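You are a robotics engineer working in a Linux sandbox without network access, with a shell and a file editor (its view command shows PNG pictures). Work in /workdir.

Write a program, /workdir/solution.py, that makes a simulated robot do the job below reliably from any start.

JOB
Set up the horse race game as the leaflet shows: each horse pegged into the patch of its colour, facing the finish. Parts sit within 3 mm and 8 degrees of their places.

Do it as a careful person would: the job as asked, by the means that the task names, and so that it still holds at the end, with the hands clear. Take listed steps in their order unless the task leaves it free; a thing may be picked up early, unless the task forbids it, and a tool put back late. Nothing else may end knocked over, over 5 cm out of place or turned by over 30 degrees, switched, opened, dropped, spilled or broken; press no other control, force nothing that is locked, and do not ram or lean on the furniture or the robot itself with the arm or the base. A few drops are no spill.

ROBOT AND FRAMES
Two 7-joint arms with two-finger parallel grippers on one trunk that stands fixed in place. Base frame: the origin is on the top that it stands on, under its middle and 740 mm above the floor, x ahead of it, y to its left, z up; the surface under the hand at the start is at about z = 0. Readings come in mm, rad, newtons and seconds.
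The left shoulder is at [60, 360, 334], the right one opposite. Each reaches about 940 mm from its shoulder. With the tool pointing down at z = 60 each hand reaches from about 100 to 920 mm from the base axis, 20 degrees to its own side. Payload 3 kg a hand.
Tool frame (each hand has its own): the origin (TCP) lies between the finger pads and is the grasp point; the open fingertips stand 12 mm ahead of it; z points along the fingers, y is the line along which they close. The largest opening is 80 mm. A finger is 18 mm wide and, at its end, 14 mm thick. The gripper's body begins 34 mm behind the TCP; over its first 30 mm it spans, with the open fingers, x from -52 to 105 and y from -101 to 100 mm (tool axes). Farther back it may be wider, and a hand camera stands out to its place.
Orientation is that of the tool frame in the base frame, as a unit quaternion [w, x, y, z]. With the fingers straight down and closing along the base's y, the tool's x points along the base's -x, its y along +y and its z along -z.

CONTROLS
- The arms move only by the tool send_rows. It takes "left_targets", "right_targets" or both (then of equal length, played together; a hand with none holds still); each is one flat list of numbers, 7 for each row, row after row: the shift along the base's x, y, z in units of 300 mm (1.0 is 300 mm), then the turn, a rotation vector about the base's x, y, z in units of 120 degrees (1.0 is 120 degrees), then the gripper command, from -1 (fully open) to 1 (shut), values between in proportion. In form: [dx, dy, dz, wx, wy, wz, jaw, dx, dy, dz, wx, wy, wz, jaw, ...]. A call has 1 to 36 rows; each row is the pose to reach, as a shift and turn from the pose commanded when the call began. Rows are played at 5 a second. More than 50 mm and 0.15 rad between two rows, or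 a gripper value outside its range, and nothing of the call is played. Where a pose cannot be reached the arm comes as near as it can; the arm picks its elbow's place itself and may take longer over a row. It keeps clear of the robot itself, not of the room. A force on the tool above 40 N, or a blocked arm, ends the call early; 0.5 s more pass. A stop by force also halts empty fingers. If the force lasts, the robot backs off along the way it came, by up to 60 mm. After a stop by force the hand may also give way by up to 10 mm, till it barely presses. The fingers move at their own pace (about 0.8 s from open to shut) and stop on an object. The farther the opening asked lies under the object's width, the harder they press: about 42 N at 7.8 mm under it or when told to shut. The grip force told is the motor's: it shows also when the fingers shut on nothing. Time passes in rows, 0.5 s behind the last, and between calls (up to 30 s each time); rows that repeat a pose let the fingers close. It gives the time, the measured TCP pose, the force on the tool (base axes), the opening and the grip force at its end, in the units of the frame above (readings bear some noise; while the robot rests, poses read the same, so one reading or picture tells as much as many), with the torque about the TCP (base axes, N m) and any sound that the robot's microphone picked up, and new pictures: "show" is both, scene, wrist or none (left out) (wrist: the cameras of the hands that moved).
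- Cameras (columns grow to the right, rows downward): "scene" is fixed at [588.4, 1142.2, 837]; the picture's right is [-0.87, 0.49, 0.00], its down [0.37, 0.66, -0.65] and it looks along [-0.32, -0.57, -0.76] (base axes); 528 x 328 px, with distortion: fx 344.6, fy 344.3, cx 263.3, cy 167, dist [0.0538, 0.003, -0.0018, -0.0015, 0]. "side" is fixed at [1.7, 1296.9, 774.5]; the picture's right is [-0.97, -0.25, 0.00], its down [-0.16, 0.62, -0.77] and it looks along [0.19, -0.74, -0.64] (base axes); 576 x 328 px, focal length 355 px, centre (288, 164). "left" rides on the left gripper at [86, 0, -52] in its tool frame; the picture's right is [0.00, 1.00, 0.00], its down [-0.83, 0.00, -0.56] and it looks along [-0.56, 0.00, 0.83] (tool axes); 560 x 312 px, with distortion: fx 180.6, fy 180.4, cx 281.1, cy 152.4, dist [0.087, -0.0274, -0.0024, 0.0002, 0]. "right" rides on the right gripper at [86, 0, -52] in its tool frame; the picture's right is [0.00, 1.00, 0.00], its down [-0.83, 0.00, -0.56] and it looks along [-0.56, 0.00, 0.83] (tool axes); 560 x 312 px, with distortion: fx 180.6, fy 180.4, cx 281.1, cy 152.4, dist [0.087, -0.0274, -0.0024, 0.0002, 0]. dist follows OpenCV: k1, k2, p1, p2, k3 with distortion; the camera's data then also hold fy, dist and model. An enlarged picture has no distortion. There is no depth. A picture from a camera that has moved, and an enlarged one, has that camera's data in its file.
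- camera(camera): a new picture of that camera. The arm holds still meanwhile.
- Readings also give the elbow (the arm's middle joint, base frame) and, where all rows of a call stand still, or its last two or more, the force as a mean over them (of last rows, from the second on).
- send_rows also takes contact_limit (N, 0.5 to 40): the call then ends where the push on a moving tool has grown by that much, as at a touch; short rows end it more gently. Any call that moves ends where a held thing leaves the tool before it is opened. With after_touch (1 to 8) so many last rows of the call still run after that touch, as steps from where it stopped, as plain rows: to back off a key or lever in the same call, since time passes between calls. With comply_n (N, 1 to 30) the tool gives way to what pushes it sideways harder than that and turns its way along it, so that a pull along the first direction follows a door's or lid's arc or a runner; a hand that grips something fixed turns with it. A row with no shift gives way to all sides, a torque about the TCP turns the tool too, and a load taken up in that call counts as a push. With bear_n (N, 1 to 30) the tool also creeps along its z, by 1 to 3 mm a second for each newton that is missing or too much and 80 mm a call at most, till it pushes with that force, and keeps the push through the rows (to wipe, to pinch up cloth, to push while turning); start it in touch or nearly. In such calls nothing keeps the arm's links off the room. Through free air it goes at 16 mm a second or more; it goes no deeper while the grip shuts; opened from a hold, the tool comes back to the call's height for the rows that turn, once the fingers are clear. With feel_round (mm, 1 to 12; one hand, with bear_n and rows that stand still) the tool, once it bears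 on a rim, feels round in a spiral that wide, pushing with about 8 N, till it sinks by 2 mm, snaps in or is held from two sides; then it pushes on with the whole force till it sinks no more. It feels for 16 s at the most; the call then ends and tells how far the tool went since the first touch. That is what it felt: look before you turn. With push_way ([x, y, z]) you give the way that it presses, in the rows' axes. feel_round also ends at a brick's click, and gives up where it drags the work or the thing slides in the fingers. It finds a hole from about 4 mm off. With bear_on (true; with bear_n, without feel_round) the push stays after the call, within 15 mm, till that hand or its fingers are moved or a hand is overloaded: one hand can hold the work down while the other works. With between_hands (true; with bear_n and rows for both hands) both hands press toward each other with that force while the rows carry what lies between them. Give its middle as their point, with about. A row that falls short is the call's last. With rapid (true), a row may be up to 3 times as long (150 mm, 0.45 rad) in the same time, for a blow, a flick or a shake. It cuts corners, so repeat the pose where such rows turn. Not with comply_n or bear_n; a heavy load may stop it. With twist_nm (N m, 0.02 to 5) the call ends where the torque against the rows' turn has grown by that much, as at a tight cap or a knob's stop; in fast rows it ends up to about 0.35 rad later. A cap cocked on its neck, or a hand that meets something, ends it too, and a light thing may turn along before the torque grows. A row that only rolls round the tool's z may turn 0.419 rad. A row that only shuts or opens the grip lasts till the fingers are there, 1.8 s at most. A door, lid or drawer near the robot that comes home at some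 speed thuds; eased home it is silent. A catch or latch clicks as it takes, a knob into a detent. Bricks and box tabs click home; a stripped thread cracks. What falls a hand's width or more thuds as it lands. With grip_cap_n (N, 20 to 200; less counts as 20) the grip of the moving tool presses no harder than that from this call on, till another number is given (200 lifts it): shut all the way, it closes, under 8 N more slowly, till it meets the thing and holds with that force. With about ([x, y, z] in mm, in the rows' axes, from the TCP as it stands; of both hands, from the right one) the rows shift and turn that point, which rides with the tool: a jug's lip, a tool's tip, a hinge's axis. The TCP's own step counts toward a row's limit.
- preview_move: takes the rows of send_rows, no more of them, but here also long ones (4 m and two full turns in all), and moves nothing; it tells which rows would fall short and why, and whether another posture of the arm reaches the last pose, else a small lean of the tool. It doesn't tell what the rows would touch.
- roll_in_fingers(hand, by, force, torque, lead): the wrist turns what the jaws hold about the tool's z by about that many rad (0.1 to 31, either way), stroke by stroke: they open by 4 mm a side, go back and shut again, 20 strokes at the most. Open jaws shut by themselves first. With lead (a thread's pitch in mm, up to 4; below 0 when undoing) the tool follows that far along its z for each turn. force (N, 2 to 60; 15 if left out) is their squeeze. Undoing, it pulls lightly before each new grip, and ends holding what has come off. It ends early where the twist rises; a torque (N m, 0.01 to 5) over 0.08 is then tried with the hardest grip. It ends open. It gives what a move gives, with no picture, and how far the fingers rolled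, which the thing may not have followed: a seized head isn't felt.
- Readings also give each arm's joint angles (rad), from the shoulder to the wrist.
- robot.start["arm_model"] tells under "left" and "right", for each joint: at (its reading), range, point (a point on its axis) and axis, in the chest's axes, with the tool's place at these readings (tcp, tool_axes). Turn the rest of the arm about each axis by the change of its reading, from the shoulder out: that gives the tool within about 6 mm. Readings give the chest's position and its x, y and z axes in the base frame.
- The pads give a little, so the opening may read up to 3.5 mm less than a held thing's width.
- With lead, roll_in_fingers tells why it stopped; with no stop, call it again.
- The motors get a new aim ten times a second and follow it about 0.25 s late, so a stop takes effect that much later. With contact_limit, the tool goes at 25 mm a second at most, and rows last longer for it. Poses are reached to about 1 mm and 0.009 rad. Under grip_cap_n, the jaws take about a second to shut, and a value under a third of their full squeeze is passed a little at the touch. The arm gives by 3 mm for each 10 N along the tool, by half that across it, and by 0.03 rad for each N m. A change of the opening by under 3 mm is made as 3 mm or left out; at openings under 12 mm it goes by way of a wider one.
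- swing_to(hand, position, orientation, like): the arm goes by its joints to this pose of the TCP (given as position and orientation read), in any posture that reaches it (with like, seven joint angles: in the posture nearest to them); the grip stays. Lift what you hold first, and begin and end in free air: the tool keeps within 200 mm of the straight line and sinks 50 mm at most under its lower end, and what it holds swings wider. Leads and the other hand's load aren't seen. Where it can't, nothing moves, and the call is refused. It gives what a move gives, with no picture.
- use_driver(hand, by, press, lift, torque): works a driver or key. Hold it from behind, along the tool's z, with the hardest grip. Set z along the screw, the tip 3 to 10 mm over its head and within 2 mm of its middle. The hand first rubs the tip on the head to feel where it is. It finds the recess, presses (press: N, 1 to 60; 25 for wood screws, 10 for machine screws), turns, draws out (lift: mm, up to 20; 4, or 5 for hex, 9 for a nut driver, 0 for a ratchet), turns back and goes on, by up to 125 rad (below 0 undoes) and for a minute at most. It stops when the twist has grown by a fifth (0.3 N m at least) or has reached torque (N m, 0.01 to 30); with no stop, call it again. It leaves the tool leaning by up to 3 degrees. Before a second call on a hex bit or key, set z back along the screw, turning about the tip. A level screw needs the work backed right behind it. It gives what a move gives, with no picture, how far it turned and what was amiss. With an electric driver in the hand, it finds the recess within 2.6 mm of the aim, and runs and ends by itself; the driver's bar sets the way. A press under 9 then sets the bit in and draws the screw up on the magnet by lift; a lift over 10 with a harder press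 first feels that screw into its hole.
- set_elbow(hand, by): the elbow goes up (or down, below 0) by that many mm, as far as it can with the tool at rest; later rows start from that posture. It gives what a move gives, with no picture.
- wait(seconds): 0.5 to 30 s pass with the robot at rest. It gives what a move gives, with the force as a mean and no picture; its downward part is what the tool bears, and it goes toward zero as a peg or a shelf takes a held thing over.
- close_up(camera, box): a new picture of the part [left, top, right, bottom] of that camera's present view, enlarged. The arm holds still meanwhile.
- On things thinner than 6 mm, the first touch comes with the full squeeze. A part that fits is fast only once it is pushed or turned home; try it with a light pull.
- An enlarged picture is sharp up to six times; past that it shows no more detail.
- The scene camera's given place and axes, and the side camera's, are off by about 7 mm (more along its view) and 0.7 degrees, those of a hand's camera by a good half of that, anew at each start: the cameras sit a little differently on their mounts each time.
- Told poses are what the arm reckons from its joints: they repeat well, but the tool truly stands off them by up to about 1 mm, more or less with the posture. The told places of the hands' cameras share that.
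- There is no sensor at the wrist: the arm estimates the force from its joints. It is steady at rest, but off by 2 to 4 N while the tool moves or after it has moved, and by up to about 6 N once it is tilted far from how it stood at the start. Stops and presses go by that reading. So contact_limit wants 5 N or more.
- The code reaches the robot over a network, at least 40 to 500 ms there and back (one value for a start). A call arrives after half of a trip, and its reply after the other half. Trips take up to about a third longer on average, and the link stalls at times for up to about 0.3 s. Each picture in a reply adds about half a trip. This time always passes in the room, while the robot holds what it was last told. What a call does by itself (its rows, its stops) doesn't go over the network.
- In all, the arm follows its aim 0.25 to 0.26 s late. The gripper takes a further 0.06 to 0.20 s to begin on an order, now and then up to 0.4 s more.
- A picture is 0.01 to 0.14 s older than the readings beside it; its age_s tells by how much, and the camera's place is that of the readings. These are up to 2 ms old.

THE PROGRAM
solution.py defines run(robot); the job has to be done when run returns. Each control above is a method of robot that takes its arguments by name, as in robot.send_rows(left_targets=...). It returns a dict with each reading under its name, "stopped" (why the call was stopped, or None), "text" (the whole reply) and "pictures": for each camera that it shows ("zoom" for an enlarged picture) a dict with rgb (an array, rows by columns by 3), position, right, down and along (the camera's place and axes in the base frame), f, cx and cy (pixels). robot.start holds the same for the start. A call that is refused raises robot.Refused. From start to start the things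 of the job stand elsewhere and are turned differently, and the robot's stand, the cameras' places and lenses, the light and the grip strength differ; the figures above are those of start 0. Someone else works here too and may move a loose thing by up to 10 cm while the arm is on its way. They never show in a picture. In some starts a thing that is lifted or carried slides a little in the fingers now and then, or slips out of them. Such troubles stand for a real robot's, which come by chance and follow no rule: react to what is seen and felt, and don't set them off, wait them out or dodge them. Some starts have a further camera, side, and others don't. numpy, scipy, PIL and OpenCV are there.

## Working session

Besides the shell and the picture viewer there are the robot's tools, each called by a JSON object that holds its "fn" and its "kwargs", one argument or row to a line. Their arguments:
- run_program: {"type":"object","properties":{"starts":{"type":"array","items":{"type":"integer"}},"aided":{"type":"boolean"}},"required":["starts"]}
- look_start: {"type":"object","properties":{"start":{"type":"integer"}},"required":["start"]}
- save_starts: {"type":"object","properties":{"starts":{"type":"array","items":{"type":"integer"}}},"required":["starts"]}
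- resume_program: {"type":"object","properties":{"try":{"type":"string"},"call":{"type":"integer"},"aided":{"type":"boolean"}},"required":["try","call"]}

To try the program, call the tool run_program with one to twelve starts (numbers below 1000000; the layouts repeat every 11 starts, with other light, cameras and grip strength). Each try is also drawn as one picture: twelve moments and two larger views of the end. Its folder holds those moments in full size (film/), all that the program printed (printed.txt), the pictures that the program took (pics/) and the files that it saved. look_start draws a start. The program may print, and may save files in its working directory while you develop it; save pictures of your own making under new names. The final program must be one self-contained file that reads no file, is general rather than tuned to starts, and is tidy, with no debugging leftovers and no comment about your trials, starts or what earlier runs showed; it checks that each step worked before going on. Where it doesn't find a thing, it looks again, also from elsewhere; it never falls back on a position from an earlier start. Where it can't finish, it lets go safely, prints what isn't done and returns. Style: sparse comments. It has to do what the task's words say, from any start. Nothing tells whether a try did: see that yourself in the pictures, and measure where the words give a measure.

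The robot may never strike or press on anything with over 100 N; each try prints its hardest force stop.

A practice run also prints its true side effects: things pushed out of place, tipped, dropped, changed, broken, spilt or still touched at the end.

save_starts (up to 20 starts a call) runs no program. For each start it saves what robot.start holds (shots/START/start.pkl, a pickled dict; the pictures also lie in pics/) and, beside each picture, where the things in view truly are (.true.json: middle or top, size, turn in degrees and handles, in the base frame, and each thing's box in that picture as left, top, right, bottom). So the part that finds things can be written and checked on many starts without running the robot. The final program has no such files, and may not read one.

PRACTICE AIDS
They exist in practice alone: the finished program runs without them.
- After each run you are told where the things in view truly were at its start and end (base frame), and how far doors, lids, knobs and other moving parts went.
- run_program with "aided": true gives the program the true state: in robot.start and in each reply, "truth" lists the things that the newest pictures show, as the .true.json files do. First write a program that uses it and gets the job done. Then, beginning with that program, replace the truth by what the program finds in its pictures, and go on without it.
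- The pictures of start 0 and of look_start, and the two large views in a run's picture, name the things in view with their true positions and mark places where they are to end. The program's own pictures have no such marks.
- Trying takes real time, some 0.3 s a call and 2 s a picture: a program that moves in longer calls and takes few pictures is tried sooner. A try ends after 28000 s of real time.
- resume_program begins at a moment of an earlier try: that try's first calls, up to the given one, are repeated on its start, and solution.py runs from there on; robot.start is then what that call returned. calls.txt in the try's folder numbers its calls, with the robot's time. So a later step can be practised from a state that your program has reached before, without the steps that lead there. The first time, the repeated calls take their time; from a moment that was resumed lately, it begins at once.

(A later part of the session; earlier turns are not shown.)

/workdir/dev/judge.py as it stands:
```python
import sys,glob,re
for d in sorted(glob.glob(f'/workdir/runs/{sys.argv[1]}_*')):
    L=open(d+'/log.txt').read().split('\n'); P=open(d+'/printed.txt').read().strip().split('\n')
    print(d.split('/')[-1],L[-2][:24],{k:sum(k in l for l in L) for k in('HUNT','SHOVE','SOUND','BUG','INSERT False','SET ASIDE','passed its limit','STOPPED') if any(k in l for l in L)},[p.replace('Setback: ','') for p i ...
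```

{"fn": "run_program", "kwargs": {
  "starts": [991,992,993,994,995,996,997,998,999,1000,1001]
}}

```text
start 991: the program ran to its end; ended at 1000 s after 466 calls; force stops 0; side effects: none; picture: runs/042_start991/film.png
truly, at the start (base frame, mm): race track board middle [361.0, 276.0, 11.0], turned -90.0 degrees; red horse middle [353.0, 211.0, 28.0], turned 156.0 degrees; blue horse middle [307.0, 754.0, 25.0], turned -60.0 degrees; yellow horse middle [467.0, 573.0, 25.0], turned 84.0 degrees; purple horse middle [162.0, 492.0, 25.0], turned -148.0 degrees; orange horse middle [464.0, 664.0, 25.0], turned 68.0 degrees; black horse middle [393.0, 682.0, 25.0], turned 173.0 degrees; white fence middle [216.0, -4.0, 30.0], turned -92.0 degrees; white fence middle [261.0, -5.0, 30.0], turned -92.0 degrees; white fence middle [123.0, -16.0, 20.0], turned 61.0 degrees; white fence middle [351.0, -9.0, 30.0], turned -92.0 degrees; striped post middle [408.0, 37.0, 58.0], turned -92.0 degrees; striped post middle [406.0, -11.0, 58.0], turned -92.0 degrees; little gold cup middle [547.0, 22.0, 25.0], turned 60.0 degrees; finish beam middle [347.0, -110.0, 13.0], turned -87.0 degrees; race game leaflet middle [620.0, 269.0, 133.0], turned -89.0 degrees
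truly, at the end (base frame, mm): race track board middle [361.0, 277.0, 11.0], turned -90.0 degrees; red horse middle [450.0, 410.0, 37.0], turned -90.0 degrees; blue horse middle [414.0, 346.0, 37.0], turned -90.0 degrees; yellow horse middle [378.0, 409.0, 37.0], turned -89.0 degrees; purple horse middle [342.0, 345.0, 37.0], turned -89.0 degrees; orange horse middle [306.0, 409.0, 37.0], turned -90.0 degrees; black horse middle [270.0, 345.0, 37.0], turned -90.0 degrees; white fence middle [238.0, 381.0, 32.0], turned 90.0 degrees; white fence middle [482.0, 253.0, 32.0], turned 90.0 degrees; white fence middle [239.0, 253.0, 32.0], turned -90.0 degrees; white fence middle [482.0, 381.0, 32.0], turned -90.0 degrees; striped post middle [483.0, 162.0, 60.0], turned -32.0 degrees; striped post middle [239.0, 160.0, 60.0], turned -100.0 degrees; little gold cup middle [379.0, 119.0, 37.0], turned 120.0 degrees; finish beam middle [361.0, 161.0, 110.0], turned 90.0 degrees
The game is set up.

start 992: the program ran to its end; ended at 946 s after 518 calls; force stops 0; side effects: none; picture: runs/042_start992/film.png
truly, at the start (base frame, mm): race track board middle [335.0, 180.0, 11.0], turned -90.0 degrees; red horse middle [531.0, 466.0, 25.0], turned -77.0 degrees; blue horse middle [477.0, 602.0, 25.0], turned -172.0 degrees; yellow horse middle [100.0, 173.0, 25.0], turned -136.0 degrees; orange horse middle [469.0, 404.0, 25.0], turned -43.0 degrees; black horse middle [378.0, 653.0, 25.0], turned -178.0 degrees; white fence middle [217.0, -130.0, 30.0], turned -54.0 degrees; white fence middle [129.0, -130.0, 20.0], turned -99.0 degrees; white fence middle [316.0, -101.0, 30.0], turned -94.0 degrees; white fence middle [361.0, -104.0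, 30.0], turned -94.0 degrees; striped post middle [419.0, -60.0, 58.0], turned -94.0 degrees; striped post middle [416.0, -108.0, 58.0], turned -94.0 degrees; little gold cup middle [501.0, -107.0, 12.0], turned 93.0 degrees; finish beam middle [332.0, -210.0, 13.0], turned -92.0 degrees; race game leaflet middle [608.0, 142.0, 133.0], turned -88.0 degrees; horse block middle [325.0, 480.0, 10.0], turned -90.0 degrees
truly, at the end (base frame, mm): race track board middle [335.0, 180.0, 11.0], turned -90.0 degrees; red horse middle [425.0, 312.0, 37.0], turned -90.0 degrees; blue horse middle [389.0, 248.0, 37.0], turned -90.0 degrees; yellow horse middle [353.0, 312.0, 37.0], turned -90.0 degrees; purple horse middle [317.0, 248.0, 37.0], turned -90.0 degrees; orange horse middle [281.0, 312.0, 37.0], turned -90.0 degrees; black horse middle [245.0, 248.0, 37.0], turned -90.0 degrees; white fence middle [213.0, 284.0, 32.0], turned -90.0 degrees; white fence middle [213.0, 156.0, 32.0], turned -90.0 degrees; white fence middle [457.0, 156.0, 32.0], turned -90.0 degrees; white fence middle [457.0, 284.0, 32.0], turned -90.0 degrees; striped post middle [457.0, 64.0, 60.0], turned -139.0 degrees; striped post middle [213.0, 64.0, 60.0], turned 161.0 degrees; little gold cup middle [353.0, 22.0, 37.0], turned -121.0 degrees; finish beam middle [336.0, 64.0, 110.0], turned -90.0 degrees
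Setback: the left arm was stopped
Setback: the left arm has no way there
Setback: the fence slipped out
Setback: the cup slipped out
The game is set up.

start 993: the program ran to its end; ended at 719 s after 449 calls; force stops 0; side effects: none; picture: runs/042_start993/film.png
truly, at the start (base frame, mm): race track board middle [333.0, 36.0, 11.0], turned -86.0 degrees; red horse middle [214.0, 465.0, 25.0], turned -81.0 degrees; blue horse middle [457.0, 277.0, 25.0], turned 90.0 degrees; yellow horse middle [279.0, 502.0, 25.0], turned 74.0 degrees; purple horse middle [59.0, 175.0, 25.0], turned 123.0 degrees; orange horse middle [500.0, 296.0, 25.0], turned -97.0 degrees; black horse middle [438.0, 504.0, 25.0], turned -158.0 degrees; white fence middle [225.0, -248.0, 30.0], turned -90.0 degrees; white fence middle [93.0, -128.0, 20.0], turned 95.0 degrees; white fence middle [315.0, -248.0, 30.0], turned -90.0 degrees; white fence middle [111.0, -207.0, 20.0], turned -1.0 degrees; striped post middle [415.0, -200.0, 58.0], turned -90.0 degrees; striped post middle [415.0, -248.0, 58.0], turned -90.0 degrees; little gold cup middle [516.0, -275.0, 25.0], turned 66.0 degrees; finish beam middle [357.0, -355.0, 13.0], turned -85.0 degrees; race game leaflet middle [615.0, 16.0, 133.0], turned -90.0 degrees
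truly, at the end (base frame, mm): race track board middle [332.0, 36.0, 11.0], turned -86.0 degrees; red horse middle [413.0, 174.0, 37.0], turned -85.0 degrees; blue horse middle [381.0, 107.0, 37.0], turned -85.0 degrees; yellow horse middle [341.0, 169.0, 37.0], turned -85.0 degrees; purple horse middle [310.0, 102.0, 37.0], turned -86.0 degrees; orange horse middle [269.0, 164.0, 37.0], turned -86.0 degrees; black horse middle [238.0, 97.0, 37.0], turned -86.0 degrees; white fence middle [456.0, 20.0, 32.0], turned -86.0 degrees; white fence middle [203.0, 131.0, 32.0], turned -86.0 degrees; white fence middle [447.0, 149.0, 32.0], turned -86.0 degrees; white fence middle [212.0, 3.0, 32.0], turned -86.0 degrees; striped post middle [462.0, -71.0, 60.0], turned -26.0 degrees; striped post middle [219.0, -89.0, 60.0], turned -174.0 degrees; little gold cup middle [362.0, -121.0, 37.0], turned -66.0 degrees; finish beam middle [340.0, -80.0, 110.0], turned 94.0 degrees
The game is set up.

start 994: the program ran to its end; ended at 697 s after 444 calls; force stops 0; side effects: none; picture: runs/042_start994/film.png
truly, at the start (base frame, mm): race track board middle [310.0, 385.0, 11.0], turned -91.0 degrees; red horse middle [527.0, 663.0, 25.0], turned -47.0 degrees; blue horse middle [157.0, 776.0, 25.0], turned -36.0 degrees; yellow horse middle [250.0, 637.0, 35.0], turned -90.0 degrees; purple horse middle [484.0, 814.0, 25.0], turned -153.0 degrees; orange horse middle [59.0, 637.0, 25.0], turned -143.0 degrees; black horse middle [377.0, 809.0, 25.0], turned 11.0 degrees; white fence middle [225.0, 102.0, 30.0], turned -90.0 degrees; white fence middle [270.0, 102.0, 30.0], turned -90.0 degrees; white fence middle [315.0, 102.0, 30.0],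 turned -90.0 degrees; white fence middle [549.0, 97.0, 20.0], turned 47.0 degrees; striped post middle [415.0, 150.0, 58.0], turned -90.0 degrees; striped post middle [415.0, 102.0, 58.0], turned -90.0 degrees; little gold cup middle [129.0, 180.0, 25.0], turned 147.0 degrees; finish beam middle [274.0, -6.0, 13.0], turned -89.0 degrees; race game leaflet middle [616.0, 387.0, 133.0], turned -90.0 degrees
truly, at the end (base frame, mm): race track board middle [310.0, 385.0, 11.0], turned -91.0 degrees; red horse middle [402.0, 515.0, 37.0], turned -91.0 degrees; blue horse middle [366.0, 451.0, 37.0], turned -91.0 degrees; yellow horse middle [331.0, 516.0, 37.0], turned -91.0 degrees; purple horse middle [293.0, 453.0, 37.0], turned -91.0 degrees; orange horse middle [259.0, 517.0, 37.0], turned -91.0 degrees; black horse middle [222.0, 454.0, 37.0], turned -92.0 degrees; white fence middle [190.0, 491.0, 32.0], turned 89.0 degrees; white fence middle [191.0, 363.0, 42.0], turned 88.0 degrees; white fence middle [434.0, 486.0, 32.0], turned -91.0 degrees; white fence middle [432.0, 359.0, 32.0], turned 88.0 degrees; striped post middle [430.0, 266.0, 60.0], turned 149.0 degrees; striped post middle [186.0, 271.0, 60.0], turned -3.0 degrees; little gold cup middle [325.0, 227.0, 37.0], turned 175.0 degrees; finish beam middle [309.0, 269.0, 110.0], turned -91.0 degrees
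The game is set up.

start 995: the program ran to its end; ended at 682 s after 452 calls; force stops 0; side effects: none; picture: runs/042_start995/film.png
truly, at the start (base frame, mm): race track board middle [343.0, 383.0, 11.0], turned -89.0 degrees; red horse middle [83.0, 662.0, 25.0], turned -25.0 degrees; blue horse middle [512.0, 700.0, 25.0], turned 83.0 degrees; yellow horse middle [460.0, 629.0, 25.0], turned 163.0 degrees; purple horse middle [182.0, 675.0, 6.0], turned 164.0 degrees; orange horse middle [63.0, 496.0, 25.0], turned -127.0 degrees; black horse middle [353.0, 827.0, 25.0], turned -46.0 degrees; white fence middle [216.0, 72.0, 30.0], turned 125.0 degrees; white fence middle [270.0, 102.0, 30.0], turned -90.0 degrees; white fence middle [328.0, 179.0, 20.0], turned -179.0 degrees; white fence middle [360.0, 102.0, 30.0], turned -90.0 degrees; striped post middle [415.0, 150.0, 58.0], turned -90.0 degrees; striped post middle [415.0, 102.0, 58.0], turned -90.0 degrees; little gold cup middle [519.0, 115.0, 25.0], turned -154.0 degrees; finish beam middle [271.0, -6.0, 13.0], turned -89.0 degrees; horse block middle [325.0, 680.0, 10.0], turned -90.0 degrees
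truly, at the end (base frame, mm): race track board middle [343.0, 383.0, 11.0], turned -89.0 degrees; red horse middle [429.0, 518.0, 37.0], turned -89.0 degrees; blue horse middle [395.0, 453.0, 37.0], turned -88.0 degrees; yellow horse middle [358.0, 516.0, 37.0], turned -88.0 degrees; purple horse middle [323.0, 451.0, 37.0], turned -88.0 degrees; orange horse middle [285.0, 514.0, 37.0], turned -88.0 degrees; black horse middle [251.0, 450.0, 37.0], turned -89.0 degrees; white fence middle [221.0, 357.0, 32.0], turned -89.0 degrees; white fence middle [218.0, 484.0, 32.0], turned 92.0 degrees; white fence middle [462.0, 491.0, 32.0], turned -89.0 degrees; white fence middle [466.0, 363.0, 32.0], turned 91.0 degrees; striped post middle [468.0, 270.0, 60.0], turned 167.0 degrees; striped post middle [224.0, 264.0, 60.0], turned -45.0 degrees; little gold cup middle [364.0, 226.0, 37.0], turned 27.0 degrees; finish beam middle [347.0, 267.0, 110.0], turned -89.0 degrees
The game is set up.

start 996: the program ran to its end; ended at 839 s after 476 calls; force stops 0; side effects: none; picture: runs/042_start996/film.png
truly, at the start (base frame, mm): race track board middle [326.0, 272.0, 11.0], turned -91.0 degrees; red horse middle [330.0, 749.0, 25.0], turned 58.0 degrees; blue horse middle [512.0, 582.0, 25.0], turned 6.0 degrees; yellow horse middle [218.0, 723.0, 25.0], turned 168.0 degrees; purple horse middle [78.0, 539.0, 25.0], turned 92.0 degrees; orange horse middle [170.0, 498.0, 25.0], turned -139.0 degrees; black horse middle [520.0, 641.0, 25.0], turned 111.0 degrees; white fence middle [72.0, 194.0, 20.0], turned -38.0 degrees; white fence middle [117.0, 28.0, 20.0], turned 41.0 degrees; white fence middle [322.0, -10.0, 30.0], turned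 -88.0 degrees; white fence middle [367.0, -8.0, 30.0], turned -88.0 degrees; striped post middle [420.0, 42.0, 58.0], turned -88.0 degrees; striped post middle [422.0, -6.0, 58.0], turned -88.0 degrees; little gold cup middle [72.0, -72.0, 25.0], turned -29.0 degrees; finish beam middle [466.0, -113.0, 13.0], turned 91.0 degrees; fence block middle [332.0, -10.0, 10.0], turned -88.0 degrees
truly, at the end (base frame, mm): race track board middle [325.0, 272.0, 11.0], turned -91.0 degrees; red horse middle [419.0, 402.0, 37.0], turned -91.0 degrees; blue horse middle [381.0, 339.0, 37.0], turned -91.0 degrees; yellow horse middle [347.0, 404.0, 37.0], turned -92.0 degrees; purple horse middle [309.0, 340.0, 37.0], turned -91.0 degrees; orange horse middle [275.0, 405.0, 37.0], turned -92.0 degrees; black horse middle [237.0, 342.0, 37.0], turned -91.0 degrees; white fence middle [206.0, 379.0, 32.0], turned 89.0 degrees; white fence middle [203.0, 251.0, 32.0], turned -91.0 degrees; white fence middle [447.0, 245.0, 32.0], turned -91.0 degrees; white fence middle [450.0, 373.0, 32.0], turned -91.0 degrees; striped post middle [444.0, 153.0, 60.0], turned 136.0 degrees; striped post middle [201.0, 159.0, 60.0], turned -118.0 degrees; little gold cup middle [340.0, 114.0, 37.0], turned 30.0 degrees; finish beam middle [323.0, 156.0, 110.0], turned -92.0 degrees
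The game is set up.

start 997: the program ran to its end; ended at 961 s after 501 calls; force stops 0; side effects: none; picture: runs/042_start997/film.png
truly, at the start (base frame, mm): race track board middle [335.0, 380.0, 11.0], turned -90.0 degrees; red horse middle [480.0, 681.0, 25.0], turned -138.0 degrees; blue horse middle [124.0, 643.0, 25.0], turned 101.0 degrees; yellow horse middle [471.0, 625.0, 25.0], turned -10.0 degrees; purple horse middle [135.0, 491.0, 25.0], turned -30.0 degrees; orange horse middle [400.0, 637.0, 35.0], turned -90.0 degrees; black horse middle [178.0, 647.0, 6.0], turned 148.0 degrees; white fence middle [241.0, 117.0, 30.0], turned -96.0 degrees; white fence middle [285.0, 112.0, 30.0], turned -96.0 degrees; white fence middle [111.0, 142.0, 20.0], turned 42.0 degrees; white fence middle [375.0, 103.0, 30.0], turned -96.0 degrees; striped post middle [434.0, 146.0, 58.0], turned -96.0 degrees; striped post middle [430.0, 98.0, 58.0], turned -96.0 degrees; little gold cup middle [516.0, 105.0, 25.0], turned 85.0 degrees; finish beam middle [335.0, -4.0, 13.0], turned -90.0 degrees; fence block middle [340.0, 107.0, 10.0], turned -96.0 degrees
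truly, at the end (base frame, mm): race track board middle [334.0, 381.0, 11.0], turned -90.0 degrees; red horse middle [424.0, 513.0, 37.0], turned -90.0 degrees; blue horse middle [388.0, 449.0, 37.0], turned -90.0 degrees; yellow horse middle [351.0, 513.0, 37.0], turned -90.0 degrees; purple horse middle [316.0, 449.0, 37.0], turned -90.0 degrees; orange horse middle [280.0, 512.0, 37.0], turned -90.0 degrees; black horse middle [244.0, 448.0, 37.0], turned -90.0 degrees; white fence middle [212.0, 356.0, 32.0], turned 90.0 degrees; white fence middle [456.0, 357.0, 32.0], turned 90.0 degrees; white fence middle [212.0, 484.0, 32.0], turned -90.0 degrees; white fence middle [456.0, 485.0, 32.0], turned -90.0 degrees; striped post middle [457.0, 265.0, 60.0], turned 24.0 degrees; striped post middle [213.0, 264.0, 60.0], turned -49.0 degrees; little gold cup middle [353.0, 223.0, 37.0], turned 145.0 degrees; finish beam middle [335.0, 265.0, 110.0], turned -90.0 degrees
The game is set up.

start 998: the program ran to its end; ended at 644 s after 379 calls; force stops 0; side effects: none; picture: runs/042_start998/film.png
truly, at the start (base frame, mm): race track board middle [341.0, -512.0, 11.0], turned -92.0 degrees; red horse middle [325.0, -263.0, 35.0], turned -90.0 degrees; blue horse middle [475.0, -77.0, 25.0], turned -66.0 degrees; yellow horse middle [137.0, -238.0, 25.0], turned 24.0 degrees; purple horse middle [138.0, -473.0, 25.0], turned -153.0 degrees; orange horse middle [206.0, -82.0, 25.0], turned -10.0 degrees; black horse middle [544.0, -174.0, 25.0], turned -173.0 degrees; white fence middle [225.0, -798.0, 30.0], turned -90.0 degrees; white fence middle [270.0, -798.0, 30.0], turned -90.0 degrees; white fence middle [115.0, -595.0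, 20.0], turned -84.0 degrees; white fence middle [129.0, -774.0, 20.0], turned 31.0 degrees; striped post middle [415.0, -750.0, 58.0], turned -90.0 degrees; striped post middle [415.0, -798.0, 58.0], turned -90.0 degrees; little gold cup middle [469.0, -748.0, 25.0], turned -119.0 degrees; finish beam middle [374.0, -909.0, 13.0], turned -89.0 degrees; horse block middle [325.0, -220.0, 10.0], turned -90.0 degrees
truly, at the end (base frame, mm): race track board middle [342.0, -512.0, 11.0], turned -92.0 degrees; red horse middle [436.0, -384.0, 37.0], turned -92.0 degrees; blue horse middle [397.0, -446.0, 37.0], turned -92.0 degrees; yellow horse middle [364.0, -381.0, 37.0], turned -92.0 degrees; purple horse middle [326.0, -443.0, 37.0], turned -92.0 degrees; orange horse middle [291.0, -378.0, 37.0], turned -92.0 degrees; black horse middle [254.0, -442.0, 37.0], turned -92.0 degrees; white fence middle [223.0, -405.0, 32.0], turned -92.0 degrees; white fence middle [463.0, -540.0, 32.0], turned 88.0 degrees; white fence middle [466.0, -412.0, 32.0], turned -92.0 degrees; white fence middle [219.0, -532.0, 32.0], turned 88.0 degrees; striped post middle [460.0, -632.0, 60.0], turned 50.0 degrees; striped post middle [216.0, -624.0, 60.0], turned 74.0 degrees; little gold cup middle [355.0, -670.0, 37.0], turned 148.0 degrees; finish beam middle [337.0, -629.0, 110.0], turned -92.0 degrees
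The game is set up.

start 999: the program ran to its end; ended at 955 s after 552 calls; force stops 0; side effects: none; picture: runs/042_start999/film.png
truly, at the start (base frame, mm): race track board middle [339.0, 478.0, 11.0], turned -93.0 degrees; red horse middle [150.0, 493.0, 25.0], turned 53.0 degrees; blue horse middle [301.0, 939.0, 25.0], turned -119.0 degrees; yellow horse middle [130.0, 828.0, 25.0], turned -157.0 degrees; purple horse middle [93.0, 645.0, 25.0], turned -3.0 degrees; orange horse middle [466.0, 715.0, 25.0], turned 111.0 degrees; black horse middle [554.0, 812.0, 25.0], turned 54.0 degrees; white fence middle [225.0, 202.0, 30.0], turned -90.0 degrees; white fence middle [270.0, 202.0, 30.0], turned -90.0 degrees; white fence middle [566.0, 179.0, 20.0], turned -141.0 degrees; white fence middle [360.0, 202.0, 30.0], turned -90.0 degrees; striped post middle [415.0, 250.0, 58.0], turned -90.0 degrees; striped post middle [415.0, 202.0, 58.0], turned -90.0 degrees; little gold cup middle [119.0, 229.0, 25.0], turned 120.0 degrees; finish beam middle [389.0, 87.0, 13.0], turned -88.0 degrees; vanilla ring donut middle [399.0, 14.0, 18.0], turned -82.0 degrees
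truly, at the end (base frame, mm): race track board middle [338.0, 478.0, 11.0], turned -93.0 degrees; red horse middle [434.0, 606.0, 37.0], turned -93.0 degrees; blue horse middle [395.0, 544.0, 37.0], turned -92.0 degrees; yellow horse middle [362.0, 609.0, 37.0], turned -93.0 degrees; purple horse middle [323.0, 547.0, 37.0], turned -93.0 degrees; orange horse middle [290.0, 612.0, 37.0], turned -93.0 degrees; black horse middle [251.0, 551.0, 37.0], turned -93.0 degrees; white fence middle [221.0, 588.0, 32.0], turned 87.0 degrees; white fence middle [215.0, 460.0, 32.0], turned 87.0 degrees; white fence middle [458.0, 449.0, 32.0], turned 87.0 degrees; white fence middle [464.0, 576.0, 32.0], turned -93.0 degrees; striped post middle [211.0, 368.0, 60.0], turned -178.0 degrees; striped post middle [455.0, 357.0, 60.0], turned -16.0 degrees; little gold cup middle [349.0, 320.0, 37.0], turned 102.0 degrees; finish beam middle [333.0, 362.0, 110.0], turned 87.0 degrees
The game is set up.

start 1000: the program ran to its end; ended at 916 s after 462 calls; force stops 0; side effects: none; picture: runs/042_start1000/film.png
truly, at the start (base frame, mm): race track board middle [318.0, -27.0, 11.0], turned -90.0 degrees; red horse middle [83.0, 177.0, 25.0], turned 109.0 degrees; blue horse middle [475.0, 347.0, 25.0], turned -62.0 degrees; yellow horse middle [135.0, 166.0, 25.0], turned 102.0 degrees; purple horse middle [299.0, 317.0, 35.0], turned -90.0 degrees; orange horse middle [373.0, 231.0, 35.0], turned -90.0 degrees; black horse middle [302.0, 410.0, 25.0], turned 33.0 degrees; white fence middle [225.0, -298.0, 30.0], turned -90.0 degrees; white fence middle [80.0, -191.0, 20.0], turned 100.0 degrees; white fence middle [315.0, -298.0, 30.0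], turned -90.0 degrees; white fence middle [577.0, -256.0, 20.0], turned -125.0 degrees; striped post middle [415.0, -250.0, 58.0], turned -90.0 degrees; striped post middle [415.0, -298.0, 58.0], turned -90.0 degrees; little gold cup middle [493.0, -331.0, 11.0], turned 77.0 degrees; finish beam middle [273.0, -408.0, 13.0], turned -94.0 degrees; race game leaflet middle [605.0, 29.0, 133.0], turned -92.0 degrees
truly, at the end (base frame, mm): race track board middle [318.0, -28.0, 11.0], turned -90.0 degrees; red horse middle [409.0, 103.0, 37.0], turned -90.0 degrees; blue horse middle [372.0, 40.0, 37.0], turned -90.0 degrees; yellow horse middle [337.0, 104.0, 37.0], turned -90.0 degrees; purple horse middle [300.0, 40.0, 37.0], turned -90.0 degrees; orange horse middle [265.0, 105.0, 37.0], turned -90.0 degrees; black horse middle [229.0, 41.0, 37.0], turned -90.0 degrees; white fence middle [196.0, -51.0, 32.0], turned 90.0 degrees; white fence middle [197.0, 77.0, 32.0], turned 90.0 degrees; white fence middle [440.0, -53.0, 32.0], turned 90.0 degrees; white fence middle [441.0, 75.0, 32.0], turned -91.0 degrees; striped post middle [439.0, -144.0, 60.0], turned -90.0 degrees; striped post middle [195.0, -143.0, 60.0], turned -39.0 degrees; little gold cup middle [335.0, -185.0, 37.0], turned 90.0 degrees; finish beam middle [318.0, -144.0, 110.0], turned -90.0 degrees; chocolate ring donut middle [241.0, -644.0, 18.0], turned 169.0 degrees
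Setback: the cup slipped out
Setback: the post slipped out
The game is set up.

start 1001: the program ran to its end; ended at 1088 s after 576 calls; force stops 0; side effects: none; picture: runs/042_start1001/film.png
truly, at the start (base frame, mm): race track board middle [319.0, 469.0, 11.0], turned -92.0 degrees; red horse middle [503.0, 848.0, 25.0], turned -177.0 degrees; blue horse middle [320.0, 925.0, 25.0], turned -27.0 degrees; yellow horse middle [109.0, 737.0, 25.0], turned 20.0 degrees; purple horse middle [131.0, 869.0, 25.0], turned -136.0 degrees; orange horse middle [459.0, 687.0, 25.0], turned -16.0 degrees; black horse middle [57.0, 604.0, 25.0], turned -25.0 degrees; white fence middle [112.0, 222.0, 5.0], turned 52.0 degrees; white fence middle [79.0, 110.0, 20.0], turned 110.0 degrees; white fence middle [359.0, 203.0, 30.0], turned -90.0 degrees; white fence middle [122.0, 536.0, 20.0], turned 86.0 degrees; striped post middle [459.0, 251.0, 58.0], turned -90.0 degrees; striped post middle [459.0, 203.0, 58.0], turned -90.0 degrees; little gold cup middle [459.0, 155.0, 35.0], turned -90.0 degrees; finish beam middle [349.0, 103.0, 13.0], turned -95.0 degrees; horse block middle [325.0, 780.0, 10.0], turned -90.0 degrees
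truly, at the end (base frame, mm): race track board middle [318.0, 468.0, 11.0], turned -92.0 degrees; red horse middle [413.0, 597.0, 37.0], turned -92.0 degrees; blue horse middle [375.0, 535.0, 37.0], turned -92.0 degrees; yellow horse middle [341.0, 600.0, 37.0], turned -92.0 degrees; purple horse middle [303.0, 537.0, 37.0], turned -92.0 degrees; orange horse middle [269.0, 602.0, 37.0], turned -92.0 degrees; black horse middle [231.0, 539.0, 37.0], turned -92.0 degrees; white fence middle [196.0, 449.0, 32.0], turned 88.0 degrees; white fence middle [200.0, 576.0, 32.0], turned 88.0 degrees; white fence middle [440.0, 440.0, 32.0], turned 88.0 degrees; white fence middle [444.0, 568.0, 32.0], turned -92.0 degrees; striped post middle [193.0, 356.0, 60.0], turned 13.0 degrees; striped post middle [437.0, 348.0, 60.0], turned 163.0 degrees; little gold cup middle [332.0, 309.0, 37.0], turned 13.0 degrees; finish beam middle [316.0, 353.0, 110.0], turned -92.0 degrees
Setback: the left arm has no way there
Setback: the orange horse is not down
Setback: the fence slipped out
Setback: the left arm has no way there
The game is set up.
```

```bash
cd /workdir; python dev/judge.py 042; sed -n '/===  fence \[  24. -122/,/===  cup/p' runs/042_start994/log.txt | cut -c1-200 | head -60; grep -n "seat fence\|REVIEW" runs/042_start994/log.txt | cut -c1-120
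```

```text
042_start1000  462  916.0  177 end {'HUNT': 2} ['the cup slipped out', 'the post slipped out', 'The game is set up.']
042_start1001  576 1087.8  434 end {'HUNT': 5, 'SHOVE': 1} ['the left arm has no way there', 'the orange horse is not down', 'the fence slipped out', 'the left arm has no way there', 'The game is set up.']
042_start991  466  999.3  158 end {} ['The game is set up.']
042_start992  518  946.1  256 end {'HUNT': 3, 'SHOVE': 1, 'SOUND': 1, 'STOPPED': 2} ['the left arm was stopped', 'the left arm has no way there', 'the fence slipped out', 'the cup slipped out', 'The game is set up.']
042_start993  449  719.1  142 end {'HUNT': 1} ['The game is set up.']
042_start994  444  697.2  165 end {} ['The game is set up.']
042_start995  452  682.2  160 end {} ['The game is set up.']
042_start996  476  839.3  269 end {'HUNT': 2, 'INSERT False': 1} ['The game is set up.']
042_start997  501  961.1  295 end {'HUNT': 2, 'SHOVE': 1, 'INSERT False': 3} ['The game is set up.']
042_start998  379  643.9  146 end {} ['The game is set up.']
042_start999  552  954.9  321 end {'HUNT': 5} ['The game is set up.']
 309  448.1  105 ===  fence [  24. -122.    0.]
 309  448.1  114  plan fence [271.3 102.8  40. ] 18.7 [r c0.5 tilt0 roll-0 at[24.  0. 14.] w8+14] <meet [480. 281. 163.] w10> [l c10.9 tilt56 roll0 at[52.  0. 21.] w10+7 HINGE]
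 309  448.1  114   pick
 318  474.5  114     fit inspect fence 0.52 [-1.6 -1.   0.2 -0.  -0.  -0.1] yaw -89.9 tilt 180.0 
 318  474.5  114     fit inspect fence 0.34 [-1.6  1.5  0.1  0.   0.  -0. ] yaw -90.0 tilt 0.0 
 318  474.5  114     fit inspect fence 0.48 [-0.9 -3.3 -0.2 -0.   0.1  0. ] yaw -89.9 tilt 0.1 
 320  478.9  114    closed True 7.3 8
 322  480.1  116     gauge 0.50 0.52 0.50 0.44 0.51 0.47 0.46 0.50 n68 0.53  [-0.1  0.2 -0.4] [-0.1  0.1 -0.1] tilt 179.7 
 322  480.1  123  plan fence [270.1 102.2 100.9] 17.9 <meet [480. 281. 163.] w10> [l c10.9 tilt56 roll0 at[52.  0. 21.] w10+7 HINGE]
 322  480.1  123   hand_over
 329  496.4  125     gauge 0.47 0.47 0.51 0.44 0.47 0.48 0.47 0.42 n68 0.53  [-0.2  0.2 -0.4] [-0.1  0.2 -0.2] tilt 129.4 
 330  496.4  125     fit hand_over fence 0.56 [ 0.8 -0.8  0.6 -0.2  0.  -0.2] yaw -90.4 tilt 129.7 
 332  503.2  125    closed True 9.2 10
 337  514.0  126     gauge 0.59 0.56 0.54 0.57 0.54 0.54 0.55 0.55 n8 0.59  [0.1 0.  0.4] [ 0.1  0.1 -0.3] tilt 129.5 
 337  514.0  133  plan fence [480.4 290.7 185.3] 10.9 [l c10.9 tilt56 roll-0 at[-52.   0.  21.] w10+7 HINGE]
 337  514.0  133   place
 338  514.0  133   REFUSED swing_to left [296.9 314.4 138.8] it found no way there; nothing moved
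 341  528.1  133   REFUSED swing_to left [187.8 309.6 113.7] it found no way there; nothing moved
 345  530.6  134     gauge 0.66 0.66 0.59 0.63 0.59 0.60 0.66 0.60 n8 0.66  [-0.1 -0.3  0.7] [ 0.2  0.1 -0.1] tilt 4.4 
 345  530.6  134     fit aim board 0.75 [-0.6  0.8  0.9  0.1 -0.1 -0. ] yaw -91.1 tilt 0.1 
 347  534.0  134     gauge 0.63 0.61 0.58 0.60 0.58 0.60 0.58 0.61 n8 0.63  [ 0.1 -0.2  0.1] [ 0.   0.  -0.1] tilt 4.2 
 347  534.0  134     fit aim board 0.74 [ 0.1 -0.4  0.8  0.1 -0.1  0. ] yaw -91.1 tilt 0.1 
 349  536.5  134     gauge 0.68 0.47 0.59 0.59 0.68 0.61 0.57 n7 0.68  [ 0.2 -0.2 -0.3] [ 0.3 -0.  -0.2] tilt 4.2 
 349  536.5  134    INSERT True -3.2 [-0.3  0.6 -3.3]
 355  545.5  135     seat fence True True 0.60 0.50 0.63 0.55 
 355  545.5  135 ===  cup [158.  18.   0.]
 381  597.8  141 ===  fence [  24. -122.    0.]
 381  597.8  141 ===  cup [158.  18.   0.]
125: 235  338.7   90 REVIEW
155: 258  370.1   94     seat fence True True 0.69 0.48 0.74 0.48 
172: 279  402.1   97     seat fence True True 0.56 0.54 0.57 0.51 
193: 309  448.1  105     seat fence True True 0.63 0.49 0.57 0.61 
218: 355  545.5  135     seat fence True True 0.60 0.50 0.63 0.55 
235: 378  595.7  139 REVIEW
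244: 381  597.8  141     seat fence True True 0.54 0.27 0.28 0.22 
245: 381  597.8  141     seat fence True True 0.65 0.38 0.50 0.46 
246: 381  597.8  141     seat fence True True 0.64 0.43 0.44 0.46 
247: 381  597.8  141     seat fence True True 0.59 0.39 0.40 0.42 
309: 437  684.0  162 REVIEW
318: 442  686.8  164     seat fence True True 0.48 0.22 0.21 0.24 
319: 442  686.8  164     seat fence True True 0.59 0.51 0.42 0.49 
320: 442  686.8  164     seat fence True True 0.58 0.39 0.45 0.49 
321: 442  686.8  164     seat fence True True 0.58 0.27 0.28 0.31 
```

```bash
cd /workdir; wc -l src/*; cat src/i_survey.py
```

```text
   147 src/a_geometry.py
   119 src/b2_models.py
   157 src/b_shapes.py
   117 src/c_kinematics.py
   114 src/d2_matching.py
   139 src/d_vision.py
   303 src/e_motion.py
   137 src/f_cell.py
   121 src/g_finding.py
   334 src/h_planning.py
   262 src/i_survey.py
   388 src/j_job.py
  2338 total


# ---------------------------------------------------------------- looking round

Outlook = namedtuple("Outlook", "arm q cost shown")
SURE, BORNE_OUT, OUTLOOK_HEIGHT = .6, .42, 325
BOARD_DRIFT, SEAT_SLACK = 8, (2, 2, 1, .5, .5, 1)


def outlooks(cell, spots, earlier):
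    """Postures high over the table, each with the spots that it shows well and from a side not yet taken."""
    lo, hi = spots.min(0), spots.max(0)
    more = max(0, 200 - (hi[1] - lo[1]) / 2)
    poses = np.array([shift(x, y, OUTLOOK_HEIGHT) @ turn("z", bearing) @ DOWNWARD @ turn("y", tilt) for x, y, bearing, tilt in
                      lattice((200, 330, 460), span(lo[1] - more, hi[1] + more, 130), np.arange(0, 360, 45), (0, -14))])
    taken, found = [unit(view.eye - spots) * view.shows(spots)[:, None] for view in earlier], []
    for arm in cell.arms:
        q, cost = arm.best_postures(poses)
        easy = np.flatnonzero(cost < 4)
        for i in easy[arm.is_free(q[easy])] if len(easy) else ():
            camera = poses[i] @ CAMERA
            d, ray = apply(inv(camera), spots), camera[:3, 3] - spots
            shown = (np.abs(d[:, 0]) < .98 * d[:, 2]) & (d[:, 1] > -.66 * d[:, 2]) & (d[:, 1] < .12 * d[:, 2])
            shown &= dot(ray, ray) < 580 ** 2
            for side in taken:
                shown &= dot(side, unit(ray)) < .9
            shown[shown] = ~hidden(STAND + cell.leaflet.solids()[:1], spots[shown], camera[:3, 3])
            found.append(Outlook(arm, q[i], cost[i] + arm.reluctance, shown))
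    return found


def tour(cell, spots, earlier=(), most=7):
    """Pictures from above that together show the spots."""
    options, wanted, views = outlooks(cell, spots, earlier), np.ones(len(spots), bool), []
    for _ in range(min(len(options), most + 12)):
        options.sort(key=lambda option: (option.shown & wanted).sum() / (8 + option.cost - option.arm.other.is_parked))
        arm, q, _, shown = options.pop()
        new = spots[shown & wanted]
        if len(views) == most or len(new) <= len(spots) / 150:
            break
        if arm.other.park() and arm.go(q):
            views.append(arm.look(np.vstack(new[:, None] + lattice((-45, 45), (-45, 45), (-15, 40))), 3))
            wanted &= ~(shown & views[-1].shows(spots))
    return views


def spots_round(cell, centre, reach):
    """Places on the table, within reach of a centre along x and y, where a part may be."""
    lo, hi = np.maximum(centre[:2] - reach, [20, -2000]), np.minimum(centre[:2] + reach, [630, 2000])
    spots = lattice(span(lo[0], hi[0], 25), span(lo[1], hi[1], 25), (15,))
    return spots[(clearance(STAND, spots) > 20) & (clearance(cell.leaflet.solids(), spots) > 13)]


def table_spots(cell):
    return spots_round(cell, cell.board.centre + [0, 20, 0], np.array([400, 490]))


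def glimpse_board(cell):
    """The likeliest pose of the board by the fixed cameras."""
    best = Find(0, None)
    for camera in sorted({"scene", "side"} & set(cell.robot.start["pictures"])):
        if best.score < SURE + .15:
            picture = cell.photograph(camera, np.zeros(2), np.full(2, 1000.))
            view = View(picture, colour_cast(picture["rgb"]), blockers=STAND + [solid for arm in cell.arms for solid in arm.body()])
            best = max([best] + search(cell.board, [Plan(view, (0, -900), (750, 900), 4)], spots=4), key=lambda find: find.score)
    return best


def find_board(cell):
    """Finds the board with a hand's camera, first near where it is thought to be."""
    views = []
    for reach, most in ((170, 1), (260, 3), (600, 5)):
        centre = cell.board.centre
        views += tour(cell, spots_round(cell, centre, reach), views, most)
        plans = [Plan(view, (0, centre[1] - reach - 200), (750, centre[1] + reach + 200), 4) for view in views]
        for score, T in distinct(BOARD, search(cell.board, plans, blockers=cell.part_solids(), spots=4), 30, 2):
            if score < SURE:
                T, score = lock_on_board(max(plans, key=lambda plan: plan.worth(T[:3, 3], BOARD.size / 3)).view, T)
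            if score > SURE:
                return cell.move_floor(cell.board, levelled(T, BOARD_HEIGHT))
    raise Halt("the board was not found")


def confirm_board(cell, view):
    """Sets a picture right by the board in it, or finds the board anew if it isn't where it had been."""
    board, support = refine(BOARD, cell.board.T, [view], on_level(BOARD, cell.board.T), most=900, blockers=cell.part_solids())
    if support > BORNE_OUT and BOARD.offset(board, cell.board.T) < BOARD_DRIFT:
        view.remount(inv(view.told) @ cell.board.T @ inv(board) @ view.T)
    else:
        find_board(cell)


def tool_pose_to_see(target, distance, elevation, bearing):
    """The tool pose that has the target a little above the middle of the picture."""
    return (shift(*target) @ turn("z", bearing) @ turn("y", elevation) @ shift(-distance)
            @ turn("y", -52) @ DOWNWARD @ shift(*-CAMERA[:3, 3]))


def align_camera(arm, count, give):
    """Learns how the hand's camera sits from pictures of the board, taken from several sides."""
    cell, views, taken = arm.cell, [], []
    near = np.clip(apply(inv(cell.board.T), arm.chain.shoulder)[0], -70, 70)
    distances, elevations, bearings = lattice((230, 290, 380), (38, 50, 65, 80), np.arange(0, 360, 20)).T
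    arm.other.park()
    for along, across in ((1, 0), (.2, 0), (1, 30), (.6, -30))[:count]:
        target = apply(cell.board.T, np.array([near * along, across, 0]))
        q, cost = arm.best_postures(np.array([tool_pose_to_see(target, *way) for way in zip(distances, elevations, bearings)]))
        cost += 2 * (distances > 300) + 1.5 * (elevations < 45)
        cost += sum(3 * np.cos(np.radians(bearings - old)).clip(0) ** 2 for old in taken)
        for i in np.argsort(cost)[:25]:
            if cost[i] < 10 and arm.is_free(q[i])[0] and arm.go(q[i]):
                taken.append(bearings[i])
                views.append(arm.look(target + lattice((-1, 1), (-1, 1), (0,)) * distances[i] / 4))
                break
    result = calibrate(views, cell.board.T, give)
    if result:
        arm.mount, cell.board.T = result
    return bool(result)


def is_doubtful(thing, plans, blockers):
    """Whether the pictures show the place of a thing well, but not the thing."""
    if max(plan.worth(thing.centre, thing.shape.size / 3) for plan in plans) < .6:
        return False
    find = judge(thing, thing.T, plans, blockers)
    return find.score < SURE - .1 or thing.shape.offset(find.T, thing.T) > 6


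def check_seat(cell, part, seat, views):
    """Whether the pictures show the part down in this seat or standing on its rims; if so, its pose is noted."""
    shape, reach, blockers = part.shape, PEG_REACH[part.shape], cell.obstructions(part)
    shares = [view.shows(apply(seat, shape.skin[::20]), blockers).mean() for view in views]
    views = [view for view, share in zip(views, shares) if share > max(.15, .7 * max(shares))]
    leans = [shift(z=PEG / 2) @ turn("y", np.degrees(np.arcsin(side * PEG / (2 * reach)))) for side in (1, -1) if reach]
    fits = [refine(shape, seat @ guess, views, SEAT_SLACK, seat, blockers=blockers) for guess in [EYE, shift(z=PEG)] + leans]
    T, support = max(fits, key=lambda fit: fit[1])
    if fits[0][1] > max(BORNE_OUT, support - .06) and shape.offset(fits[0][0], seat) < 4 + shape.size / 100:
        part.T = seat
    elif support > BORNE_OUT + .05 * (1 + part.doubts):
        part.T = T
    else:
        return False
    part.rivals = []
    return True


def find_fixtures(cell, views):
    shares = [view.shows(apply(cell.board.T, BOARD.skin[::50])).mean() for view in views]
    if cell.surveyed and max(shares, default=0) > .35:
        confirm_board(cell, views[np.argmax(shares)])
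    x, y = cell.board.centre[:2]
    if cell.leaflet.T is None:
        finds = search(cell.leaflet, [Plan(view, (x + 140, y - 400), (720, y + 400), 4) for view in views], spots=3)
        cell.leaflet.T = finds[0].T if finds and finds[0].score > .45 else None
    sheet = cell.leaflet.solids()[:1]
    blockers = sheet + cell.part_solids()
    plans = [Plan(view, (-60, y - 520), (720, y + 600), 4, sheet, [cell.board]) for view in views]
    for block in cell.blocks:
        if not block.known or is_doubtful(block, plans, blockers):
            finds = search(block, plans, blockers=blockers, spots=3)
            if finds and finds[0].score > .45:
                cell.move_floor(block, finds[0].T)


def unclaimed(cell, part, finds):
    """Those finds that are not some known part, with less credit for unlikely ones, the best first."""
    taken, kept = [solid for other in cell.parts if other.known for solid in other.solids()], []
    for score, T in finds:
        refuted = any(np.linalg.norm(apply(T, part.shape.centre) - spot) < 15 for spot in part.not_at)
        on_rims = T[2, 2] > .99 and T[2, 3] > BLOCK_HEIGHT + PEG / 2
        outside = T[0, 3] > 675 or (T[1, 3] < cell.board.T[1, 3] - NEXT_GAME and part.shape is not BEAM)
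        if (clearance(taken, apply(T, part.shape.skin[::7])) < .5).mean() < .15:
            kept.append(Find(score - .2 * refuted - .15 * outside - .04 * on_rims, T))
    return ranked(kept)


def tumbled_finds(part, seeds, plans, floors, blockers):
    poses = [find.T for seed in distinct(part.shape, seeds, part.shape.size, 2)
             for find in tumble(part, apply(seed.T, part.shape.centre), plans, floors)]
    return [Find(score - .1, T) for score, T in (judge(part, T, plans, blockers, 12) for T in poses)]


def take_stock(cell, views, wanted=None):
    """Checks what is known against the pictures, and searches them for whatever is missing; less will do for a wanted part."""
    if not views:
        return
    find_fixtures(cell, views)
    y, floors, sheet = cell.board.centre[1], cell.floors(), cell.leaflet.solids()[:1]
    known, searched = [cell.board], {}
    plans = [Plan(view, (-60, y - 560), (720, y + 620), 2, sheet, known) for view in views]
    for part in cell.parts:
        if part.known and not cell.holder(part) and not cell.is_seated(part):
            part.known = not is_doubtful(part, plans, floors + sheet)
    for name, slot in cell.unfilled() if cell.surveyed else ():
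        lost = [part for part in cell.parts if part.name == name and not part.known]
        if lost and not any(part.known and part.shape.offset(part.T, cell.board.T @ slot) < 15 for part in cell.parts):
            lost[0].known = check_seat(cell, lost[0], cell.board.T @ slot, views)
    known += [part for part in cell.parts if part.known]
    for part in [part for part in cell.parts[::-1] if not part.known]:
        if part.name not in searched:
            spots = {FENCE: 20, POST: 8}.get(part.shape, 10 if part.colour == "black" else 4)
            searched[part.name] = search(part, plans, floors, floors + sheet, spots)
        finds = unclaimed(cell, part, searched[part.name])
        if cell.surveyed and finds and finds[0].score < .9:
            finds = ranked(finds + unclaimed(cell, part, tumbled_finds(part, finds, plans, floors, floors + sheet)))
        if finds and finds[0].score > SURE - .13 * (part is wanted):
            near = [find for find in finds if find.score > finds[0].score - .15 and part.shape.offset(find.T, finds[0].T) < 70]
            part.T, *part.rivals = [find.T for find in distinct(part.shape, near, 6, 4)]
            part.known, part.is_sure = True, finds[0].score > SURE
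            known.append(part)


def hunt(cell, part, views=()):
    """Looks for a part, first from two sides round its last place, then all over the table and from other sides."""
    last, rounds = part.T, [[table_spots(cell)]] * 2
    if last is not None:
        rounds.insert(0, [spots_round(cell, part.centre, reach) for reach in (125, 90)])
    part.T, part.known = None, False
    for post in cell.parts:
        if part.shape is BEAM and post.shape is POST and cell.is_seated(post):
            post.known = False
    for left, regions in zip(range(len(rounds))[::-1], rounds):
        for spots in regions:
            views = [*tour(cell, spots, views), *views]
        take_stock(cell, views, None if left else part)
        if part.known:
            return
        if last is not None:
            part.not_at.append(apply(last, part.shape.centre))
    raise Lost(f"the {part.name} was not found")


def get_ready(cell):
    """Finds the board, learns the hands' cameras and surveys the table."""
    glimpse = glimpse_board(cell)
    for arm in cell.arms:
        if arm.T[2, 3] < OUTLOOK_HEIGHT:
            arm.rise(OUTLOOK_HEIGHT + 10 - arm.T[2, 3])
    for arm in cell.arms:
        arm.choose_rest()
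        arm.park()
    if glimpse.score < SURE:
        glimpse = max(glimpse, glimpse_board(cell), key=lambda find: find.score)
    if glimpse.T is None:
        raise Halt("the board was not found")
    cell.board.T = glimpse.T
    for _ in range(3):
        find_board(cell)
        for arm in cell.arms:
            arm.choose_rest()
        near, far = sorted(cell.arms, key=lambda arm: abs(arm.chain.shoulder[1] - cell.board.centre[1]))
        if align_camera(near, 4, 30):
            break
    else:
        raise Halt("the board could not be measured")
    far.reluctance = 0 if align_camera(far, 3, .5) else 4
    views = []
    for _ in range(2):
        if cell.leaflet.T is None or not all(thing.known for thing in cell.blocks + cell.parts):
            views += tour(cell, table_spots(cell), views)
            take_stock(cell, views)
    cell.surveyed = True
```

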